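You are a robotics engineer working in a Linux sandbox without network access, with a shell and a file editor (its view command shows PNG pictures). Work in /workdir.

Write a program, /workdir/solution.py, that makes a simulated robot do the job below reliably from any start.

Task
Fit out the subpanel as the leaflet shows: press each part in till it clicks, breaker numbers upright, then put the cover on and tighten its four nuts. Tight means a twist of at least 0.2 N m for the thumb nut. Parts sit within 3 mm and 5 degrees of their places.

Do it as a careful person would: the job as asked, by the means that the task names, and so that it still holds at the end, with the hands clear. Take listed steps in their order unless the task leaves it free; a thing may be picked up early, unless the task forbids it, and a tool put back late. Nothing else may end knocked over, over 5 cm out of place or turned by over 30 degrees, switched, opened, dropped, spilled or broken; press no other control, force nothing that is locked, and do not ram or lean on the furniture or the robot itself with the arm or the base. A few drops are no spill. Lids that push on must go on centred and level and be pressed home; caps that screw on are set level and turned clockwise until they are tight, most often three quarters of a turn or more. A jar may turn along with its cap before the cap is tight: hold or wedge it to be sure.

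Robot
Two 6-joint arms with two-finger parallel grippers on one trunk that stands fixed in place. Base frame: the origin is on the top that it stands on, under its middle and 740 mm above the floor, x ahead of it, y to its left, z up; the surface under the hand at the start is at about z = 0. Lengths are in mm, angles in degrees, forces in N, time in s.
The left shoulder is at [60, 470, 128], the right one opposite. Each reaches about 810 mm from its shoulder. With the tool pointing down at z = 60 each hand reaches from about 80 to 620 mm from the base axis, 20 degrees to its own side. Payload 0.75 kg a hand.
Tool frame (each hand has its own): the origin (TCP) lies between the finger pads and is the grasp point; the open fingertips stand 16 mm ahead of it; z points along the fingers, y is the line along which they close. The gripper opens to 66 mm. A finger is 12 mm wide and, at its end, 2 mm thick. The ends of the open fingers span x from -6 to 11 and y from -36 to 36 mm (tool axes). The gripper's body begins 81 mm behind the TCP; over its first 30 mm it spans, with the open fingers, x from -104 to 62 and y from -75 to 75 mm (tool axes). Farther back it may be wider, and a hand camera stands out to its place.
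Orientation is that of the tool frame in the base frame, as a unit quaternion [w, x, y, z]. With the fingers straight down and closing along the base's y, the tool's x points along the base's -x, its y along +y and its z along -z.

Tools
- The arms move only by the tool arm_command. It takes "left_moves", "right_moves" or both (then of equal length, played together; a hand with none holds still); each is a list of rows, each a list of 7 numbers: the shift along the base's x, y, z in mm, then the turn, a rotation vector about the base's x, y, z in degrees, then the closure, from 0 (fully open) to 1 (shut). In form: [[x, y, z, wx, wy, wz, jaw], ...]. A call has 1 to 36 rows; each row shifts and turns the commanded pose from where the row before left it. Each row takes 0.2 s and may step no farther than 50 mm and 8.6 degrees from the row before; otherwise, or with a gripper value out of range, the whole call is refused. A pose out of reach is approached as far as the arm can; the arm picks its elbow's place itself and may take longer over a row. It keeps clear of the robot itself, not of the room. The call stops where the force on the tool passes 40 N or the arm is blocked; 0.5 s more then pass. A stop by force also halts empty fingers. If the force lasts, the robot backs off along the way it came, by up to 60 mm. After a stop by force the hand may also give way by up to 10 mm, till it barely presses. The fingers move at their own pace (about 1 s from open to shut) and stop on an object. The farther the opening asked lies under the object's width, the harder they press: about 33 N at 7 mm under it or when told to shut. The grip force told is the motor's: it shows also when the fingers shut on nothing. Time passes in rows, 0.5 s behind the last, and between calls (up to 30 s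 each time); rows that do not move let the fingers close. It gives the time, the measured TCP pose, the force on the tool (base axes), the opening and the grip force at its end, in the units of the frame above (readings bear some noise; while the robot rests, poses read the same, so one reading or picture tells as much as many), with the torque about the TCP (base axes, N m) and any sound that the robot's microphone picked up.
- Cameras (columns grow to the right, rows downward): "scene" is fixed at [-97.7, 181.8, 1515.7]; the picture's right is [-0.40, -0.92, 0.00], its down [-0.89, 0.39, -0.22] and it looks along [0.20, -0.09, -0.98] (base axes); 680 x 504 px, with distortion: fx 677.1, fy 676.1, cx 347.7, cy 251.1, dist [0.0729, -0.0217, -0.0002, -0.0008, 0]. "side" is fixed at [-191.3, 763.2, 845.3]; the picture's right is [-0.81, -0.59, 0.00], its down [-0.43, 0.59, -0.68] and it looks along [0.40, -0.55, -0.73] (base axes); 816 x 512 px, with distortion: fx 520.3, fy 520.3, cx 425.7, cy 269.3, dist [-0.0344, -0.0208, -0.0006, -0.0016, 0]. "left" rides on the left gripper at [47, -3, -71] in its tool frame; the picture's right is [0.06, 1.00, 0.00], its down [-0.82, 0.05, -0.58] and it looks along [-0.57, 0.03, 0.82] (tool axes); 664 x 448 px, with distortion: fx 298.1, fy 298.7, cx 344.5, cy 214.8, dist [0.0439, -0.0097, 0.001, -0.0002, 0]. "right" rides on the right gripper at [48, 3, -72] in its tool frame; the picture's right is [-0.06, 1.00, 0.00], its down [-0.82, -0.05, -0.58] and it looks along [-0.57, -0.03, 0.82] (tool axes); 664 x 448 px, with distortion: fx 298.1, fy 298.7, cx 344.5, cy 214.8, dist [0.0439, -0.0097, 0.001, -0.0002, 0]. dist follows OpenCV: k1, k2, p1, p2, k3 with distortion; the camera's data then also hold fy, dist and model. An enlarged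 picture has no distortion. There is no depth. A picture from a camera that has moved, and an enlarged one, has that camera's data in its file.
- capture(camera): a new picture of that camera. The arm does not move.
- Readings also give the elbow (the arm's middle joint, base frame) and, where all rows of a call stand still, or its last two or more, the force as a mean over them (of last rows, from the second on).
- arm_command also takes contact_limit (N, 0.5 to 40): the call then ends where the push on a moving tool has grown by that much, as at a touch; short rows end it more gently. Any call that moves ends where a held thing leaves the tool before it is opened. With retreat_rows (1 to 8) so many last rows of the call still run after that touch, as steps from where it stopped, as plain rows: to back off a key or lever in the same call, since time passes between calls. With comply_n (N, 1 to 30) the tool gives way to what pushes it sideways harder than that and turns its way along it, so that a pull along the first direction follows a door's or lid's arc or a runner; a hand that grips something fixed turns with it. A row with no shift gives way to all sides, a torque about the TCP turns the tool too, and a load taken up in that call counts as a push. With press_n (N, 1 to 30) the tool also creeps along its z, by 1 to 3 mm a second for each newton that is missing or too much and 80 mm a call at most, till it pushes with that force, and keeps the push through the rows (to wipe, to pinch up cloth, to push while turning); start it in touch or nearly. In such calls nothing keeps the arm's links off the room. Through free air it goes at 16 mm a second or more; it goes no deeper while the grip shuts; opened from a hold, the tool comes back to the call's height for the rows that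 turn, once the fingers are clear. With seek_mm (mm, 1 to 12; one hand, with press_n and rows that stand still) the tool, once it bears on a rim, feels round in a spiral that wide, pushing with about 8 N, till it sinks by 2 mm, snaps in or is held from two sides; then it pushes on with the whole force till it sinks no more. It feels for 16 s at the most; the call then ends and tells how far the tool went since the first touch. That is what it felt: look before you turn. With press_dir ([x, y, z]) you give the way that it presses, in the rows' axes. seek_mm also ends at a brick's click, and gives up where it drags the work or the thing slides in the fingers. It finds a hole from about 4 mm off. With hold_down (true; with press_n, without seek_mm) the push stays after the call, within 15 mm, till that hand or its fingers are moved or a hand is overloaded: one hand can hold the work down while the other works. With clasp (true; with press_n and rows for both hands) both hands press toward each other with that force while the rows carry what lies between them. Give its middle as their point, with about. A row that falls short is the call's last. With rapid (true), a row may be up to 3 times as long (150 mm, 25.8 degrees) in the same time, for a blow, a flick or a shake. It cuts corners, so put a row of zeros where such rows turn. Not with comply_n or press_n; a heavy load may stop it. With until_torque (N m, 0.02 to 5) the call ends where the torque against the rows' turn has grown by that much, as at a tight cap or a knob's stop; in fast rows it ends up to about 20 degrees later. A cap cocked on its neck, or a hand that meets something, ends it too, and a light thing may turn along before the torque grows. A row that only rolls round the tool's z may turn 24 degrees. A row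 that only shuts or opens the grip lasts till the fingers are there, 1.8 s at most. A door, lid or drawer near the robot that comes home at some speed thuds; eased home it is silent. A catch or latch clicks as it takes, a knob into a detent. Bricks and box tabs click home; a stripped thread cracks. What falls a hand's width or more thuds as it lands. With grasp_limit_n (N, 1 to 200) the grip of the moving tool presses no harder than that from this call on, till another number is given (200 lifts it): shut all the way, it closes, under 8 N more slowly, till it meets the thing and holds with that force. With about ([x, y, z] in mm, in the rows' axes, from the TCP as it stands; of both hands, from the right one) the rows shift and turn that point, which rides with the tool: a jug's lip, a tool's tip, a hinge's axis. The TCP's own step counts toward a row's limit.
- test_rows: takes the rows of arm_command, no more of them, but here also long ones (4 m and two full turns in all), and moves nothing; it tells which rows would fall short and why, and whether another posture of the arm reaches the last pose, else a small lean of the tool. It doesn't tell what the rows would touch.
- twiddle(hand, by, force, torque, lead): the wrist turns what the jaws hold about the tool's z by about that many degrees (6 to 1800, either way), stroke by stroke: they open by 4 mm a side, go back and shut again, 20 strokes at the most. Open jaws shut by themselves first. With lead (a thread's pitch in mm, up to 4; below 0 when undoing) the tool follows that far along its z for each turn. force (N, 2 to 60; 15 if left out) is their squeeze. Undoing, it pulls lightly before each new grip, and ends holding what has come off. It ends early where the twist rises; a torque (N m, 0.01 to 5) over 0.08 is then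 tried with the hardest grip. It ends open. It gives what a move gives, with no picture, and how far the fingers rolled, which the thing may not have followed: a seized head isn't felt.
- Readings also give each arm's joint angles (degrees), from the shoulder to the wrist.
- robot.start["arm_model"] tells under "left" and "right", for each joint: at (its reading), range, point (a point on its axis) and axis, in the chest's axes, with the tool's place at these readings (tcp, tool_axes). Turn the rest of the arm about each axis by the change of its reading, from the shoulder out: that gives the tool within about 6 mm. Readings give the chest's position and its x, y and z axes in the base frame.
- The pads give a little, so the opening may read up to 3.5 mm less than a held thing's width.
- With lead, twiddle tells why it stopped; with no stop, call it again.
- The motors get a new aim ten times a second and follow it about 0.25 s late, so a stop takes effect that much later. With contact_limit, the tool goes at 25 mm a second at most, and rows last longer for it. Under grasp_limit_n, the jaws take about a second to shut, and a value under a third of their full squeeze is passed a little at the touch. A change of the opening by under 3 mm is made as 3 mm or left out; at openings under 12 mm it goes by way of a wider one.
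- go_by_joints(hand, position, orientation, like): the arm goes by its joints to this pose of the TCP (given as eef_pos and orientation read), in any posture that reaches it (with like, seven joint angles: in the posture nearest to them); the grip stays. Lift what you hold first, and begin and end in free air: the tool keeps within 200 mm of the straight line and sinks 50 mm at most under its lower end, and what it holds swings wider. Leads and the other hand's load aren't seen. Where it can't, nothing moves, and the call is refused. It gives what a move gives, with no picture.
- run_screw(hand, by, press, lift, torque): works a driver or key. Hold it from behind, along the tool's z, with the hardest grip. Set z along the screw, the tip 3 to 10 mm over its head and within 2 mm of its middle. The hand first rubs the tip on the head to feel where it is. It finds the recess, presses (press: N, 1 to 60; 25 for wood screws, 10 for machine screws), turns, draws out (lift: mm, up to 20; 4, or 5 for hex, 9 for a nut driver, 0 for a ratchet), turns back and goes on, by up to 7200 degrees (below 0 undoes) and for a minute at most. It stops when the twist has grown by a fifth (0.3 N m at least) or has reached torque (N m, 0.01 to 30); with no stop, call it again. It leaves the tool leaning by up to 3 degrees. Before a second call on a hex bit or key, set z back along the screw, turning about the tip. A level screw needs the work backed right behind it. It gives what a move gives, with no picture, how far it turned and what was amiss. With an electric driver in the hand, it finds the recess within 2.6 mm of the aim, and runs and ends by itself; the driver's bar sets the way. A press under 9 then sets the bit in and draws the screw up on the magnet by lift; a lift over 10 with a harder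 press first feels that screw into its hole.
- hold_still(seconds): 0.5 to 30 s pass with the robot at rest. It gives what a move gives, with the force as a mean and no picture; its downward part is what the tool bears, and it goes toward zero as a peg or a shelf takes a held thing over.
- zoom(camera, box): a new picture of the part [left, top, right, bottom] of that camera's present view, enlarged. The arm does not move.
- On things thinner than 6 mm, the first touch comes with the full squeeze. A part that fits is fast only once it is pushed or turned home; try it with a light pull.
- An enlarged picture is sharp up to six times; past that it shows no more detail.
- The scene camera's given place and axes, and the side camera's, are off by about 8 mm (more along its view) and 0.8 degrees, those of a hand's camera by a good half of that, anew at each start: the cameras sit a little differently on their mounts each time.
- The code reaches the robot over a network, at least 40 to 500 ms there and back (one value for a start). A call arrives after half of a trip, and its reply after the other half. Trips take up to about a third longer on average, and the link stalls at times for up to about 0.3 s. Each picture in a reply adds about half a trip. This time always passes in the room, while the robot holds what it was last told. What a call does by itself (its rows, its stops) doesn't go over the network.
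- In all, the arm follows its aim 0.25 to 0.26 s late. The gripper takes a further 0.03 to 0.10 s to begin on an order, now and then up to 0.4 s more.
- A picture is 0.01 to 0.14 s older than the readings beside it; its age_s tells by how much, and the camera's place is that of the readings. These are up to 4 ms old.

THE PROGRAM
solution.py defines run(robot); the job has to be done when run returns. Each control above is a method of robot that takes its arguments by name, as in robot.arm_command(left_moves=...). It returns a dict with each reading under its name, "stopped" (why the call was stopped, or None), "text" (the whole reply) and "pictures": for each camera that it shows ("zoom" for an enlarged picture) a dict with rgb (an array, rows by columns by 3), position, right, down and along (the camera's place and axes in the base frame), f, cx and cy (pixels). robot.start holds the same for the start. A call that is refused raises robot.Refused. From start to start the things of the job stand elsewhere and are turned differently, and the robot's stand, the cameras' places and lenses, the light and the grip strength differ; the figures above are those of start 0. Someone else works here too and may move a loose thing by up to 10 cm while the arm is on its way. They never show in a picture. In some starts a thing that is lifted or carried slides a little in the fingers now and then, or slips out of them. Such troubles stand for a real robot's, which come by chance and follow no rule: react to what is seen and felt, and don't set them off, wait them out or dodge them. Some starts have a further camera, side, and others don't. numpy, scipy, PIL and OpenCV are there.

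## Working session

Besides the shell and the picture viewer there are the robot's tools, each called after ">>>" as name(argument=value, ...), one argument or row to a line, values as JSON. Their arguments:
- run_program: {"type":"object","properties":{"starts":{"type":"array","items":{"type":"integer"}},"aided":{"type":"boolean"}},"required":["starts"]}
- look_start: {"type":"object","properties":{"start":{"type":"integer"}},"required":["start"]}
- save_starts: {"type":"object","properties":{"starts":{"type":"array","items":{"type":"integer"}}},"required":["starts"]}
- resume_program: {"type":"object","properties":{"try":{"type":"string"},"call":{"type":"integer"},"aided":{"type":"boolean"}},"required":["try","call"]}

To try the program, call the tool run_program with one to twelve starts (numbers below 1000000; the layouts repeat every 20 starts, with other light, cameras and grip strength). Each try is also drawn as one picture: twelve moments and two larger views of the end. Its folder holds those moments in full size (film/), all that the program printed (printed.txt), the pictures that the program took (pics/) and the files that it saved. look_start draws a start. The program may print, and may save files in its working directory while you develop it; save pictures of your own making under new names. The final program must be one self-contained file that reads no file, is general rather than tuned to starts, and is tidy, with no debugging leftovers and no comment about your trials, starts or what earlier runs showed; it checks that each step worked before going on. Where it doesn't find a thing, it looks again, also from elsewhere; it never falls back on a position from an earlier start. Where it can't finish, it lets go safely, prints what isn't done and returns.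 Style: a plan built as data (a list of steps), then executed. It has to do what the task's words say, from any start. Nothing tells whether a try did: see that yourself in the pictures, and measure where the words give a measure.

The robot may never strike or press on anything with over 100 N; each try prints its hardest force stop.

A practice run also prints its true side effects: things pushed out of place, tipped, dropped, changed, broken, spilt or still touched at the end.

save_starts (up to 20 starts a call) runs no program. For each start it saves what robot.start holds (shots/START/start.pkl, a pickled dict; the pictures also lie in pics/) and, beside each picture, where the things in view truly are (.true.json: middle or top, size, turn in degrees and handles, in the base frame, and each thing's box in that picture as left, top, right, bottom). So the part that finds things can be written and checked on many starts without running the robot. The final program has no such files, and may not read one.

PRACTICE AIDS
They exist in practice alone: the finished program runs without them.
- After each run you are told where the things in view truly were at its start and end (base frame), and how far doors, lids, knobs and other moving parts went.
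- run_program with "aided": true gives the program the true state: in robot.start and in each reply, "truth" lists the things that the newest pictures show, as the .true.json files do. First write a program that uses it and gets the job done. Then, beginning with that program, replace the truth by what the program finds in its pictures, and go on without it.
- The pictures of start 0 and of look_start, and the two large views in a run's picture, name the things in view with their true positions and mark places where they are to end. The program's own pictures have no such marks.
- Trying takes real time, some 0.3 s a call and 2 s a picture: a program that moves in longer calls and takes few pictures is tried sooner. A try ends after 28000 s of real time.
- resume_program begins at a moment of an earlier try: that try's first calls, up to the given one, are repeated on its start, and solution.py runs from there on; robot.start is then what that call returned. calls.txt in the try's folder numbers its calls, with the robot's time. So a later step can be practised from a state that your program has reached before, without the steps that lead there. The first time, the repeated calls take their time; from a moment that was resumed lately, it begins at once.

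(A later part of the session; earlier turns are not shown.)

```bash
cd /workdir && sed -n 258,283p src/f_job.py; cat src/z_plan.py; cat src/b_models.py; cat src/a0_head.py
```

```text
        thing.lost = score < 0.4
        if thing.lost:
            raise Failed(f"the {kind.name} is not where it was")
        middle = apply(old, kind.shape.centre)
        thing.pose = level(*apply(T, kind.shape.centre)[:2], gap(old, T)[5], middle[2]) @ pose(-middle) @ old

    def pick(self, thing, hold):
        """Looks at a thing from close by and closes the fingers on it."""
        kind, arm, back = thing.kind, hold.arm, max(60, 115 - hold.tool[2, 3])
        self.use(arm)
        arm.jaw, thing.pose = OPEN, hold.pose
        view = arm.leaned(hold.tool @ pose((0, 0, -back)))
        points = apply(view, hand_points(OPEN))
        view = shifted(view, 0, 0, max(Relief(self.scene(), points, 24).lift(points) + 15, 0))
        arm.travel(shifted(view, 0, 0, 15), CRUISE)
        arm.reset(view)
        self.spot(arm, thing)
        goal = thing.pose @ hold.grasp
        arm.jaw = hold.opening
        if goal[2, 2] > -0.97:
            arm.glide(shifted(goal, 0, 0, 40), self.scene())
        arm.slide(shifted(goal, 0, 0, 24))
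        arm.settle(shifted(goal, 0, 0, 24), (2, 2, 5, 2, 2, 2), (0, 0, TIP), 3)
        stopped = arm.slide(shifted(goal, 0, 0, 1), speed=10, free=False)
        if not (stopped or arm.tool[2, 3] > goal[2, 3] + 5 and arm.force[2] > 5):
            arm.settle(goal, (1.5, 1.5, 1.5, 2, 2, 2), (0, 0, TIP), 3)


# ---------------------------------------------------------------- the plan

@dataclass(eq=False)
class Step:
    name: str
    action: object
    kind: Kind
    seat: np.ndarray  # in the panel's frame
    beside: tuple = (0, 0)  # it comes down at this offset, clear of its neighbour


SINGLES = [RED_BREAKER, BLUE_BREAKER, YELLOW_BREAKER, RED_BREAKER, RED_BREAKER, BLUE_BREAKER]
PLAN = [
    *(Step(f"bushing {i + 1}", Job.press_in, BUSHING, level(*hole, z=5)) for i, hole in enumerate(HOLES)),
    Step("neutral bar", Job.press_in, NEUTRAL_BAR, level(76.2, 86.1, z=FLOOR)),
    Step("ground bar", Job.press_in, GROUND_BAR, level(76.2, -86.1, z=FLOOR)),
    *(Step(f"lug cover {i + 1}", Job.press_in, LUG_COVER, level(*lug, z=FLOOR)) for i, lug in enumerate(LUGS)),
    Step("main breaker in slots 1 and 2", Job.press_in, DOUBLE_BREAKER, level(-5, 3 * SLOT, z=19.5)),
    *(Step(f"{kind.name} in slot {i + 3}", Job.press_in, kind, level(-5, (1.5 - i) * SLOT, z=19.5), (0, -7))
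      for i, kind in enumerate(SINGLES)),
    Step("cover", Job.lay_on, COVER, level(0, 0, z=RIM)),
    *(Step(f"thumb nut {i + 1}", Job.screw_on, NUT, level(*stud, z=71.7)) for i, stud in enumerate(STUDS)),
]


def attempt(job, name, action, tries):
    """Runs an action till it works, letting go after each setback; returns whether it worked."""
    for _ in range(tries):
        try:
            action()
            return True
        except Failed as reason:
            print(f"{name}: {reason}")
            LOG("FAILED", name, reason)  #DBG
            job.let_go()
            CHECKPOINT(job, "failed", step=name)  #DBG
    return False


def carry_out(job, step):
    job.tidy_up()
    step.action(job, step)


def run(robot):
    job, undone = Job(robot), list(PLAN)
    if attempt(job, "getting ready", job.get_ready, 3):
        while undone and attempt(job, undone[0].name, lambda: carry_out(job, undone[0]), 7):
            undone.pop(0)
    for arm in job.arms:
        attempt(job, "taking the hands clear", lambda: job.park(arm), 2)
    print("Not done: " + ", ".join(step.name for step in undone) if undone else "The subpanel is fitted out and closed.")


# ---------------------------------------------------------------- the things of the job

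FLOOR, RIM, SLOT, PITCH = 14.0, 67.5, 26.5, 1.25
HOLES = [(-82, 75), (-82, 0), (-82, -75)]
LUGS = [(76.1, 21), (76.1, -21)]
STUDS = [(-104, 134), (104, -134), (104, 134), (-104, -134)]


def both(span):
    return span, (-span[1], -span[0])


def disc(x, y, radius, z, colour):
    return x, y, radius, z - 0.3, z + 0.02, colour, 1.0


def panel_shape():
    blocks = [box((-118, 118), (-166, 166), (0, 10), WOOD, 0), box((-117, 117), (-147, 147), (0, FLOOR), GREY, 0),
              box((-48.3, 38.5), (-108, 108), (FLOOR, 19.5), DARK),
              box((8.9, 29.7), (-104.4, 104.4), (19.5, 19.7), COPPER)]
    blocks += [box(x, (-148, 148), (0, RIM), GREY, 0.5) for x in both((115, 118))]
    blocks += [box((-118, 118), y, (0, RIM), GREY, 0.5) for y in both((145, 148))]
    blocks += [box(x, y, (64, RIM), GREY, 0.5) for x in both((92.8, 115)) for y in both((122.8, 145))]
    blocks += [box(x, (-108, 108), (19.5, 26), DARK) for x in ((-48.3, -43.2), (33.4, 38.5))]
    blocks += [box((11.5, 27.3), (y - 0.8, y + 0.8), (19.7, 27.4), (150, 75, 40), 0.5)
               for y in SLOT * (np.arange(8) - 3.5)]
    blocks += [box((38.5, x), (y - 5, y + 5), (FLOOR, 14.5), COPPER) for x, y in LUGS]
    for y, colour in ((86.1, WHITE), (-86.1, GREEN)):
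        blocks += [box((62.8, 89.6), (y - 34.5, y + 34.5), (FLOOR, 14.3), colour, 0)]
        blocks += [box(x, (y - 34.5, y + 34.5), (FLOOR, 18), colour) for x in ((62.8, 66.6), (85.8, 89.6))]
        blocks += [box((62.8, 89.6), (y + a, y + b), (FLOOR, 18), colour) for a, b in both((30.7, 34.5))]
    drums = [(x, y, 3.8, RIM, 81.4, STEEL, 0.5) for x, y in STUDS]
    drums += [(x, y, 7.9, FLOOR, 30, STEEL, 1.0) for x, y in LUGS]
    drums += [disc(x, y, 11, FLOOR, (85, 70, 48)) for x, y in HOLES]
    return Shape(blocks, drums, 4.0)


def leaflet_shape():
    front = [(x + 148 * up, y, 257 * up) for up in (0, 1) for y in (-210, 210) for x in (0, 2)]
    return Shape([(np.array(front, float), (225, 222, 210), 1.0)], spacing=10.0)


def cover_shape():
    blocks = [box(x, (-148, 148), (0, 2), SHEET) for x in ((-118, -28.4), (18.3, 118))]
    blocks += [box((-28.4, 18.3), y, (0, 2), SHEET) for y in both((106.8, 148))]
    blocks += [box((36.3, 47.7), (-34.5, 34.5), (2, 24.5), BLACK, 0.5), box((-70.8, -34.4), (-106.2, 106.2), (2, 2.1), WHITE)]
    return Shape(blocks, [disc(x, y, 4.4, 2, WOOD) for x, y in STUDS], 4.0)


def breaker_shape(colour, poles=1):
    more = SLOT / 2 * (poles - 1)
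    blocks = [box((-38, 38), (-12.6 - more, 12.6 + more), (0, 46), BLACK),
              box((-22, 22), (-12.6 - more, 12.6 + more), (46, 60), colour),
              box((-2, 6.4), (-5.5 - more, 5.5 + more), (60, 69), BLACK, 0.5)]
    return Shape(blocks, [(-30.5, y, 3.9, 46, 47, STEEL, 1.0) for y in {-more, more}], 2.5)


def bar_shape(colour):
    return Shape([box((-9.1, 9.1), (-30, 30), (0, 15), colour),
                  box((-5.1, 5.1), (-28, 28), (15, 25.1), TIN)], spacing=2.0)


def round_shape(neck, shoulder, radius, top, colour, bore, shade):
    return Shape([], [(0, 0, radius, shoulder, top, colour, 1.0), (0, 0, neck, 0, shoulder, colour, 0.5),
                      disc(0, 0, bore, top, shade), disc(0, 0, bore, 0.28, shade)], 2.0)


def cap_shape():
    return Shape([], [(0, 0, 12.5, 0, 22, YELLOW, 1), (0, 0, 11.5, 22, 23, YELLOW, 0), disc(0, 0, 9.5, 0.28, (110, 85, 20))], 2)


@dataclass(eq=False)
class Kind:
    """A kind of thing, with its origin in the middle of its underside."""
    name: str
    shape: Shape
    period: float = 360  # the turn after which it looks the same; 0 if it is round
    width: float = 0  # to fit it, the fingers close on this width, along its x,
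    grip: float = 0  # with their tips at this height,
    handle: float = 0  # this far along its x
    entry: float = 0  # how far over its seat it first meets the panel
    sunk: float = 2.5  # and under which height it is in
    top: float = 0  # the height at which fingertips press it home,
    straddle: float = 0  # with this opening
    pinches: tuple = ()  # where it can be held if it has fallen: the axis to close along, the width, the middle
    faces_robot: bool = False


def breaker(name, colour, poles=1):
    more = SLOT * (poles - 1)
    pinches = [(0, 44, (0, y, 54)) for y in {0, -more / 2, more / 2}] + [(2, 46, (x, 0, 23)) for x in (-31, 31)]
    pinches += [(1, 25.2 + more, (x, 0, z)) for x, z in ((0, 46), (0, 28), (0, 12), (-24, 26), (24, 26))]
    return Kind(name, breaker_shape(colour, poles), 360, 44, 48.5, entry=6.5, top=60, straddle=30, pinches=pinches)


def bar(name, colour):
    pinches = [(axis, width, (0, y, z)) for axis, width, z in ((0, 10.2, 21), (0, 18.2, 8), (2, 25.1, 12.5)) for y in (0, -20, 20)]
    return Kind(name, bar_shape(colour), 180, 10.2, 18, entry=4, top=25.1, pinches=pinches + [(1, 56, (0, 0, 21)), (1, 60, (0, 0, 9))])


PANEL = Kind("panel", panel_shape(), faces_robot=True)
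LEAFLET = Kind("leaflet", leaflet_shape(), faces_robot=True)
COVER = Kind("cover", cover_shape(), 360, 12, 5, handle=42, entry=14.5, sunk=3, pinches=[(0, 12, (42, 0, 13))])
BUSHING = Kind("bushing", round_shape(10.7, 9, 16, 22, WHITE, 7.3, (85, 85, 85)), 0, 32, 13.5, entry=9, sunk=3.5,
               top=22, straddle=22, pinches=[(0, 32, (0, 0, 15.5)), (2, 22, (0, 0, 11))])
LUG_COVER = Kind("lug cover", cap_shape(), 0, 25, 11, entry=18, sunk=7, top=23, pinches=[(0, 25, (0, 0, 12)), (2, 23, (0, 0, 11.5))])
NUT = Kind("thumb nut", round_shape(8.3, 5.3, 12.8, 14.6, BRASS, 4.05, (70, 45, 15)), 0, 25.6, 3.5, entry=11.8, sunk=9.8,
           pinches=[(0, 25.6, (0, 0, 10)), (2, 14.6, (0, 0, 7.3))])
NEUTRAL_BAR, GROUND_BAR = bar("neutral bar", (178, 174, 168)), bar("ground bar", GREEN)
DOUBLE_BREAKER, RED_BREAKER = breaker("double breaker", BLACK, 2), breaker("red breaker", RED)
BLUE_BREAKER, YELLOW_BREAKER = breaker("blue breaker", BLUE), breaker("yellow breaker", YELLOW)
"""Fits out the subpanel: bushings, bars, lug covers, breakers, the cover and its four thumb nuts.

Lengths are in mm, angles in degrees, forces in N. Poses are 4 x 4 matrices in the base frame.
"""
from copy import copy
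from dataclasses import dataclass, field
from functools import cached_property, lru_cache
from itertools import islice, product

import cv2
import numpy as np
from scipy.optimize import least_squares
from scipy.spatial.transform import Rotation
```

```bash
cd /workdir && cat src/d_arm.py
```

```text
# ---------------------------------------------------------------- the arms

DOWN = pose(rotation=np.diag([-1.0, 1.0, -1.0]))
OPEN, TIP = 66.0, 16.0
PADS = np.array([2.0, 0, TIP - 4])  # where the fingers hold a thing, in the tool frame
FINGER = (48, 48, 50)
STIFFNESS = np.array([1.4, 4.7, 4.4, 0.9, 1.3, 0.42])  # N m for a degree by which a joint trails its command


def finger_section(z, opening, side):
    """The four corners of a finger's cross-section at z along the tool."""
    back = TIP - z
    return [(x, side * (opening / 2 + 0.078 * back + y), z)
            for y in (0, min(1.5 + 0.274 * back, 22)) for x in (-1.4 - 0.319 * back, 8.5 + 0.226 * back + 7 * (z < -43))]


@lru_cache(64)
def finger_shape(opening):
    spans = ((TIP, -28, 1), (-28, -40, 0), (-40, -46, 0), (-46, -70, 0))
    return Shape([(np.array(finger_section(a, opening, side) + finger_section(b, opening, side)), FINGER, weight)
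                  for side in (1, -1) for a, b, weight in spans], spacing=2.0)


@lru_cache(64)
def hand_points(opening):
    """Points on the outside of the fingers, the camera and the gripper's body, in the tool frame."""
    sections = np.array([finger_section(z, opening, side) for z in np.r_[TIP:-75:-7] for side in (1, -1)])
    fingers = np.vstack([sections.reshape(-1, 3), (sections[:, 0::2] + sections[:, 1::2]).reshape(-1, 3) / 2])
    body = np.mgrid[-100:58:5j, -71:71:5j, -77:-170:3j].reshape(3, -1).T
    return np.vstack([fingers, body, [(60, y, -62) for y in (-20, 0, 20)]])


class Chain:
    """The kinematics of one arm."""

    STRETCH = 598.0

    def __init__(self, model, chest):
        self.real = [j for j, axis in enumerate(model["axis"]) if np.any(axis)]
        self.axes, self.points = unit(np.array(model["axis"])[self.real]), np.array(model["point"])[self.real]
        self.rest, self.range = np.array(model["at"])[self.real], np.array(model["range"])[self.real]
        self.chest, self.tool = chest, pose(model["tcp"], square(model["tool_axes"]))
        self.shoulder, self.wrist = apply(chest, self.points[1]), apply(inv(self.tool), self.points[4])

    def forward(self, q):
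        """The tool's pose, and how it shifts and turns for a degree of each joint."""
        T, axes, points = self.chest, [], []
        turns = Rotation.from_rotvec(self.axes * (q - self.rest)[:, None], degrees=True).as_matrix()
        for axis, point, R in zip(self.axes, self.points, turns):
            axes.append(T[:3, :3] @ axis)
            points.append(apply(T, point))
            T = T @ pose(point - R @ point, R)
        T = T @ self.tool
        return T, np.c_[np.radians(np.cross(axes, T[:3, 3] - np.array(points))), axes].T

    def solve(self, goal, q):
        for _ in range(20):
            T, J = self.forward(q)
            miss = gap(T, goal)
            if np.abs(miss).max() < 0.005:
                break
            step = np.linalg.solve(J.T @ J + 1e-3 * np.eye(6), J.T @ miss)
            q = q + step * min(1, 25 / np.abs(step).max())
        return q

    def span(self, goal):
        return np.linalg.norm(apply(goal, self.wrist) - self.shoulder)

    def joints(self, goal):
        """Joint angles for a pose with the elbow up, or None if it is out of reach."""
        if not 170 < self.span(goal) <= self.STRETCH:
            return None
        now, then = self.points[4] - self.points[1], apply(goal, self.wrist) - self.shoulder
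        swing = np.degrees(np.arctan2(then[1], then[0]) - np.arctan2(now[1], now[0])) * self.axes[0, 2]
        q = np.array([self.rest[0] + swing, 20, 80, 0, 80, 0])
        T, J = self.forward(q)
        q[5] = gap(T, goal)[3:] @ J[3:, 5]
        q = (self.solve(goal, q) + 180) % 360 - 180
        inside = np.all(q > self.range[:, 0] + 4) and np.all(q < self.range[:, 1] - 4) and abs(q[3]) < 90
        return q if inside and np.abs(gap(self.forward(q)[0], goal)).max() < 0.1 else None

    def leaned(self, goal, about, least):
        """The pose, leaning back to the shoulder about a point of the tool as far as it has to for the arm to reach."""
        across, pivot = unit(np.cross(goal[:3, 3] - self.shoulder, (0, 0, 1))), apply(goal, about)
        leans = (pose(pivot, turn(across * a)) @ pose(-pivot) @ goal for a in np.arange(least, 55, 0.5))
        return next((T for T in leans if self.span(T) <= self.STRETCH), goal)


class Failed(Exception):
    """A move or a step did not work."""


class Arm:
    """One arm. Its true joint angles are its readings plus offsets. Friction keeps each joint behind its
    command by a lead of sag + drag while it moves up and sag - drag while it moves down; both are learnt."""

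    def __init__(self, robot, side):
        start = robot.start
        self.robot, self.side, self.sign = robot, side, 1 if side == "left" else -1
        self.chain = Chain(start["arm_model"][side], pose(start["chest position"], square(start["chest axes"])))
        self.q, self.opening, self.jaw = self.chain.rest, start[side + "_grip_width"], OPEN
        self.offsets, self.base = np.zeros(6), np.eye(4)
        self.told_mount = inv(self.chain.forward(self.q)[0]) @ Picture(start["pictures"][side]).place
        self.mount = self.seen_mount = self.told_mount
        self.aim, self.aim_known, self.reply, self.clicks, self.holding = self.q, False, start, 0, 0.0
        self.leads = np.array([[0, 0.25], [-0.95, 0.6], [-0.5, 0.45], [0, 0.1], [0, 0.15], [0, 0.25]], float)
        self.doubt = np.tile(np.diag([0.3, 0.1]) ** 2, (6, 1, 1))

    def placed(self, q):
        """The true pose of the tool at these readings."""
        return self.base @ self.chain.forward(q + self.offsets)[0]

    @property
    def tool(self):
        return self.placed(self.q)

    def joints(self, goal):
        """The readings at which the tool truly has this pose, or None."""
        q = self.chain.joints(inv(self.base) @ goal)
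        return None if q is None else q - self.offsets

    def leaned(self, goal, about=(0, 0, 0), least=0):
        return self.base @ self.chain.leaned(inv(self.base) @ goal, about, least)

    def needed(self, goal):
        """The readings for a pose, which leans and rolls if the arm gets there no other way."""
        for least, roll in product(range(0, 50, 4), (0, 8, -8)):
            if (q := self.joints(self.leaned(goal @ level(0, 0, roll), least=least))) is not None:
                return q
        raise Failed(f"the {self.side} arm can't reach {goal[:3, 3].round()}")

    def near(self, goal, q):
        """The readings for a pose, or a leaning one if that is too far, that lie nearest to q."""
        return self.chain.solve(inv(self.base) @ self.leaned(goal), q + self.offsets) - self.offsets

    def load(self, q):
        """Sag and drag of the shoulder grow with the reach."""
        return np.array([1, abs(self.chain.forward(q)[1][2, 1]) / 7, 1, 1, 1, 1])

    def lead(self, q, direction=0):
        return self.load(q) * (self.leads[:, 0] + self.leads[:, 1] * direction)

    def rates(self, point):
        """How a point that rides with the tool shifts and turns for a degree of each joint."""
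        J = self.chain.forward(self.q + self.offsets)[1]
        J[:3] += np.radians(np.cross(J[3:].T, self.tool[:3, :3] @ point)).T
        return J

    @property
    def force(self):
        return np.array(self.reply.get(self.side + "_mean force", self.reply[self.side + "_force"]))

    def read(self, reply):
        self.reply, self.opening = reply, reply[self.side + "_grip_width"]
        self.clicks += any(line.startswith("heard") and "snap" in line for line in reply["text"].splitlines())
        w, x, y, z = reply[self.side + "_orientation"]
        told = pose(reply[self.side + "_eef_pos"], Rotation.from_quat((x, y, z, w)).as_matrix())
        q = np.array(reply[self.side + "_joint angles"])[self.chain.real]
        T, J = self.chain.forward(q)
        self.q = q + np.linalg.solve(J.T @ J + 2 * np.eye(6), J.T @ gap(T, told))
        return reply

    def look(self):
        picture = Picture(self.robot.capture(camera=self.side)["pictures"][self.side])
        self.q = self.chain.solve(picture.place @ inv(self.told_mount), self.q)
        picture.place, picture.hand = self.tool @ self.mount, [(finger_shape(round(self.opening * 2) / 2), self.tool)]
        return picture

    def call(self, control, **arguments):
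        """Runs a control that moves the arm. Returns why it stopped or fell short, or None."""
        try:
            reply = self.read(control(**arguments))
        except self.robot.Refused as refusal:
            self.aim, self.aim_known = self.q + self.lead(self.q), False
            raise Failed(f"the {self.side} arm refuses: {refusal}") from refusal
        stopped = reply["stopped"] or next((line for line in reply["text"].splitlines() if "out of reach" in line), None)
        if stopped:
            self.aim, self.aim_known = self.q + self.lead(self.q), False
        if self.holding and self.opening < self.holding - 4:
            self.holding = 0.0
            raise Failed(f"the {self.side} hand lost what it held")
        return stopped

    def reset(self, goal):
        """Goes to a pose in free air by a call that also makes the commanded pose known again."""
        q = self.needed(goal)
        T = self.chain.forward(q + self.lead(q))[0]
        x, y, z, w = Rotation.from_matrix(T[:3, :3]).as_quat()
        if not self.call(self.robot.go_by_joints, hand=self.side, position=T[:3, 3].tolist(), orientation=[w, x, y, z],
                         like=self.reply[self.side + "_joint angles"]):
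            self.aim, self.aim_known = q + self.lead(q), True
        LOG("reset", self.aim - self.q, gap(goal, self.tool))  #DBG

    def send(self, aims, **options):
        """Plays joint commands, one to a row. Returns why the arm stopped short, or None."""
        for first in range(0, len(aims), 36):
            poses = [self.chain.forward(q)[0] for q in [self.aim, *aims[first:first + 36]]]
            rows = [[*map(float, gap(a, b)), 1 - self.jaw / OPEN] for a, b in zip(poses, poses[1:])]
            self.aim = aims[first:first + 36][-1]
            if stopped := self.call(self.robot.arm_command, **{self.side + "_moves": rows}, **options):
                return stopped
        return None

    def learn(self, before, asked):
        """Updates sag and drag from where the joints came to rest after a move."""
        moved, lead, (T, J) = self.q - before, self.aim - self.q, self.chain.forward(self.q)
        if self.chain.span(T) > 565:  # nearly stretched, the elbow may lag with hardly any effect on the tool
            idle = np.linalg.svd(J * np.array([[1], [1], [1], [5], [5], [5]]))[2][-1]
            lead -= idle / idle[2] * (lead - self.lead(self.q, np.sign(asked)))[2]
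        lead /= self.load(self.q)
        wander = 0.04 + np.array([0, 0.012, 0.008, 0, 0.003, 0]) * np.abs(moved[1:3]).sum()
        for j in range(6):
            self.doubt[j] += np.diag([wander[j], 0.4 * wander[j]]) ** 2
            h = np.array([1, np.sign(asked[j])])
            surprise, variance = lead[j] - h @ self.leads[j], h @ self.doubt[j] @ h + 0.13 ** 2
            if h[1] and surprise ** 2 < 2 + 9 * variance and (moved[j] * h[1] > 0.12 or surprise * h[1] > 0):
                gain = self.doubt[j] @ h / variance
                self.leads[j] += gain * surprise
                self.leads[j, 1] = np.clip(self.leads[j, 1], 0.05, 1.5)
                self.doubt[j] -= np.outer(gain, h @ self.doubt[j])

    def follow(self, path, speed=45.0, free=True, spin=7.8, **options):
        """Moves through these readings, at most speed mm and spin degrees a row, and eases into the last.
        free says that nothing should be in the way."""
        before, aims, points = self.q, [], np.array([self.q, *path])
        asked = np.where(np.abs(np.diff(points, axis=0)) > 0.05, np.diff(points, axis=0), 0)
        idle = ~asked.any(0) & (np.abs(points[-1] - self.q) < 0.05)
        fine = np.array([self.aim, *(q + np.where(idle, self.aim - self.q, self.lead(q, np.sign(move)))
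                                     for a, b, move in zip(points, points[1:], asked) for q in np.linspace(a, b, 7)[1:])])
        poses = [self.chain.forward(q)[0] for q in fine]
        gaps = np.array([gap(a, b) for a, b in zip(poses, poses[1:])])
        rows = np.maximum(np.linalg.norm(gaps[:, :3], axis=1) / speed, np.linalg.norm(gaps[:, 3:], axis=1) / spin)
        clock = np.r_[0, np.cumsum(rows + 1e-9)]
        ease = [t for t in clock[-1] - np.array([0.55, 0.15]) if t > 0.1] + [clock[-1]]
        for t in [*np.linspace(0, ease[0], int(np.ceil(ease[0])) + 1)[1:], *ease[1:]]:
            aims.append(np.array([np.interp(t, clock, column) for column in fine.T]))
        stopped = self.send(aims, **options, **({"rapid": True} if spin > 8 else {}))
        if free and stopped:
            raise Failed(stopped)
        if free and self.aim_known:
            self.learn(before, asked[-1])
        return stopped

    def line(self, start, goal):
        """Readings along a straight line between two poses of about the same turn."""
        way = gap(start, goal)
        shares = np.linspace(0, 1, int(np.linalg.norm(way[:3]) / 30) + 2)[1:]
        poses = [pose(start[:3, 3] + s * way[:3], turn(s * way[3:]) @ start[:3, :3]) for s in shares]
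        return [self.needed(T) for T in poses]

    def slide(self, goal, **options):
        return self.follow(self.line(self.tool, goal), **options)

    def rise(self, by, **options):
        """Goes straight up into free air."""
        goal = shifted(self.tool, 0, 0, by)
        self.slide(goal, **options)
        if not self.aim_known:
            self.reset(goal)

    def travel(self, goal, height):
        """Goes up to the height, across and down to the goal. In a wide swing it draws the hand in."""
        here = self.tool
        above = shifted(goal, 0, 0, max(height - goal[2, 3], 0))
        path = self.line(here, shifted(here, 0, 0, height - here[2, 3])) if here[2, 3] < height - 3 else []
        first, last = path[-1] if path else self.q, self.needed(above)
        ends = np.array([self.placed(first)[:3, 3], self.placed(last)[:3, 3]])
        for share in np.linspace(0, 1, int(np.linalg.norm(ends[1] - ends[0]) / 50) + 2)[1:-1]:
            q = first + share * (last - first)
            T = self.placed(q)
            out = (ends[0] + share * (ends[1] - ends[0]) - self.chain.shoulder) * (1, 1, 0)
            drawn = np.clip(np.linalg.norm(out) - 400, 0, 2 * abs(last[0] - first[0])) * np.sin(np.pi * share)
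            path.append(self.near(shifted(T, *(-drawn * unit(out))), q))
        self.follow(path + [last] + (self.line(above, goal) if goal[2, 3] < height else []))

    def glide(self, goal, scene, cargo=()):
        """Goes to the goal on a straight course, unhurried, and keeps the hand and these points of the tool's
        frame just clear of the scene on the way."""
        here, last = self.tool, self.needed(goal)
        way = goal[:3, 3] - here[:3, 3]
        shares = np.linspace(0, 1, int(max(np.linalg.norm(way[:2]) / 20, np.abs(last - self.q).max() / 12)) + 2)
        guesses = self.q + shares[:, None] * (last - self.q)
        stations = [pose(here[:3, 3] + share * way, self.placed(q)[:3, :3]) for share, q in zip(shares, guesses)]
        body = np.vstack([hand_points(round(max(self.opening, self.jaw))), *cargo])
        points = np.array([apply(T, body) for T in stations])
        lifts = np.maximum(Relief(scene, points.reshape(-1, 3), 24).lift(points) + 22, 0)
        lifts = (lifts - 0.8 * np.linalg.norm(way[:2]) * np.abs(shares - shares[:, None])).max(1)
        stations = [shifted(T, 0, 0, lift) for T, lift in zip(stations, lifts)]
        path = self.line(here, stations[0]) if lifts[0] > 1 else []
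        path += [self.near(T, q) for T, q in zip(stations[1:], guesses[1:])]
        self.follow(path + (self.line(stations[-1], goal) if lifts[-1] > 1 else []), 22)

    def settle(self, goal, within, point=(0, 0, 0), tries=6):
        """Nudges the joints till a point that rides with the tool is within (shifts and turns) of where the goal
        has it. Joints stick and slip, so each nudge moves only those that are worth the scatter."""
        for attempt in range(tries + 1):
            miss = gap(self.tool @ pose(point), goal @ pose(point)) / within
            LOG("settle", self.side, miss * within)  #DBG
            if np.abs(miss).max() < 1 or attempt == tries:
                return miss * within
            J, choices = self.rates(point) / np.array(within)[:, None], []
            for chosen in np.array(list(np.ndindex((2,) * 6)), bool)[1:]:
                step = np.zeros(6)
                step[chosen] = np.linalg.lstsq(J[:, chosen], miss, rcond=None)[0]
                scatter = 0.1 + np.maximum(0.2 - np.abs(step), 0) + (0, 0.15 * (step[1] < 0), 0, 0, 0, 0)
                cost = ((miss - J @ step) ** 2).sum() + ((J * scatter)[:, chosen] ** 2).sum() + 0.02 * step @ step
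                choices.append((cost, step))
            self.follow([self.q + min(choices, key=lambda choice: choice[0])[1]])

    def push(self, newtons, point, direction=(0, 0, -1)):
        """Presses at a point that rides with the tool, by commanding each joint ahead as far as its share of the
        force bends it. With no force the arm only takes its load off."""
        bend = np.degrees(self.rates(point)[:3].T @ direction) * newtons / 1000 / STIFFNESS
        aim = self.q + self.lead(self.q, np.clip(bend / 0.2, -1, 1)) + bend
        way = gap(self.chain.forward(self.aim)[0], self.chain.forward(aim)[0])
        return self.send([*np.linspace(self.aim, aim, int(np.linalg.norm(way[:3]) / 8) + 3)[1:], aim, aim, aim])

    def grip(self, opening):
        self.jaw, self.holding = float(np.clip(opening, 0, OPEN)), 0.0
        self.send([self.aim])

    def find_mount(self, backdrops):
        """Finds the camera's true place on the gripper from the open fingers in its picture. The brightest of
        several pictures of them shows them best."""
        picture, tool, shape, trials = self.look(), self.tool, finger_shape(OPEN), []
        picture.rgb, picture.hand = np.max([picture.rgb, *backdrops], 0), []
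        for depth in (-12, -6, 0, 6, 12):
            T = sweep(picture, shape, tool @ pose((0, 0, depth)), 45)
            trials.append(fit([picture], shape, pose(T[:3, 3], tool[:3, :3]), (5, 5, 5, 0.5, 0.5, 0.5), (),
                              (20, 14, 8, 5, 3, 3), pose(self.mount[:3, 3]), tool))
        T, score, _ = max(trials, key=lambda trial: trial[1])
        LOG("fingers", self.side, score, six(inv(self.mount) @ inv(T) @ picture.place))  #DBG
        if score < 0.5:
            raise Failed(f"the {self.side} camera does not show the fingers")
        self.mount = self.seen_mount = inv(T) @ picture.place


def calibrate(arms, views, panel):
    """Sets the arms' joint offsets and camera mounts so that all views of the panel agree; returns its pose.
    A view is (arm, readings, the panel's pose in the camera's frame, the covariance of that pose)."""
    spread = np.tile([1, 1, 1, 2.5, 1.5, 3, 0.6, 0.6, 0.8, 0.4, 0.4, 0.4, 0.7, 0.7, 1, 0.2, 0.2, 0.01], len(arms))
    floor = np.diag([0.15, 0.15, 0.15, 0.05, 0.05, 0.04]) ** 2
    weights = [np.linalg.cholesky(np.linalg.inv(0.25 * covariance + floor)).T for *_, covariance in views]

    def misses(x):
        for arm, values in zip(arms, (x[3:] * spread).reshape(len(arms), -1)):
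            arm.offsets, arm.mount = values[:6], arm.seen_mount @ nudge(values[6:12])
            arm.base = pose(arm.chain.shoulder) @ nudge(values[12:]) @ pose(-arm.chain.shoulder)
        back = inv(level(*x[:3]))
        return np.concatenate([x[3:], *(weight @ six(back @ arm.placed(q) @ arm.mount @ T)
                                        for (arm, q, T, _), weight in zip(views, weights))])

    x = np.r_[panel[:2, 3], yaw_of(panel), np.zeros(len(spread))]
    x = least_squares(misses, x, loss="soft_l1", f_scale=2, ftol=1e-4).x
    LOG("calib", x[:3], (x[3:] * spread).reshape(len(arms), -1), np.abs(misses(x)[len(spread):]).reshape(-1, 6).max(1))  #DBG
    misses(x)
    return level(*x[:3])
```

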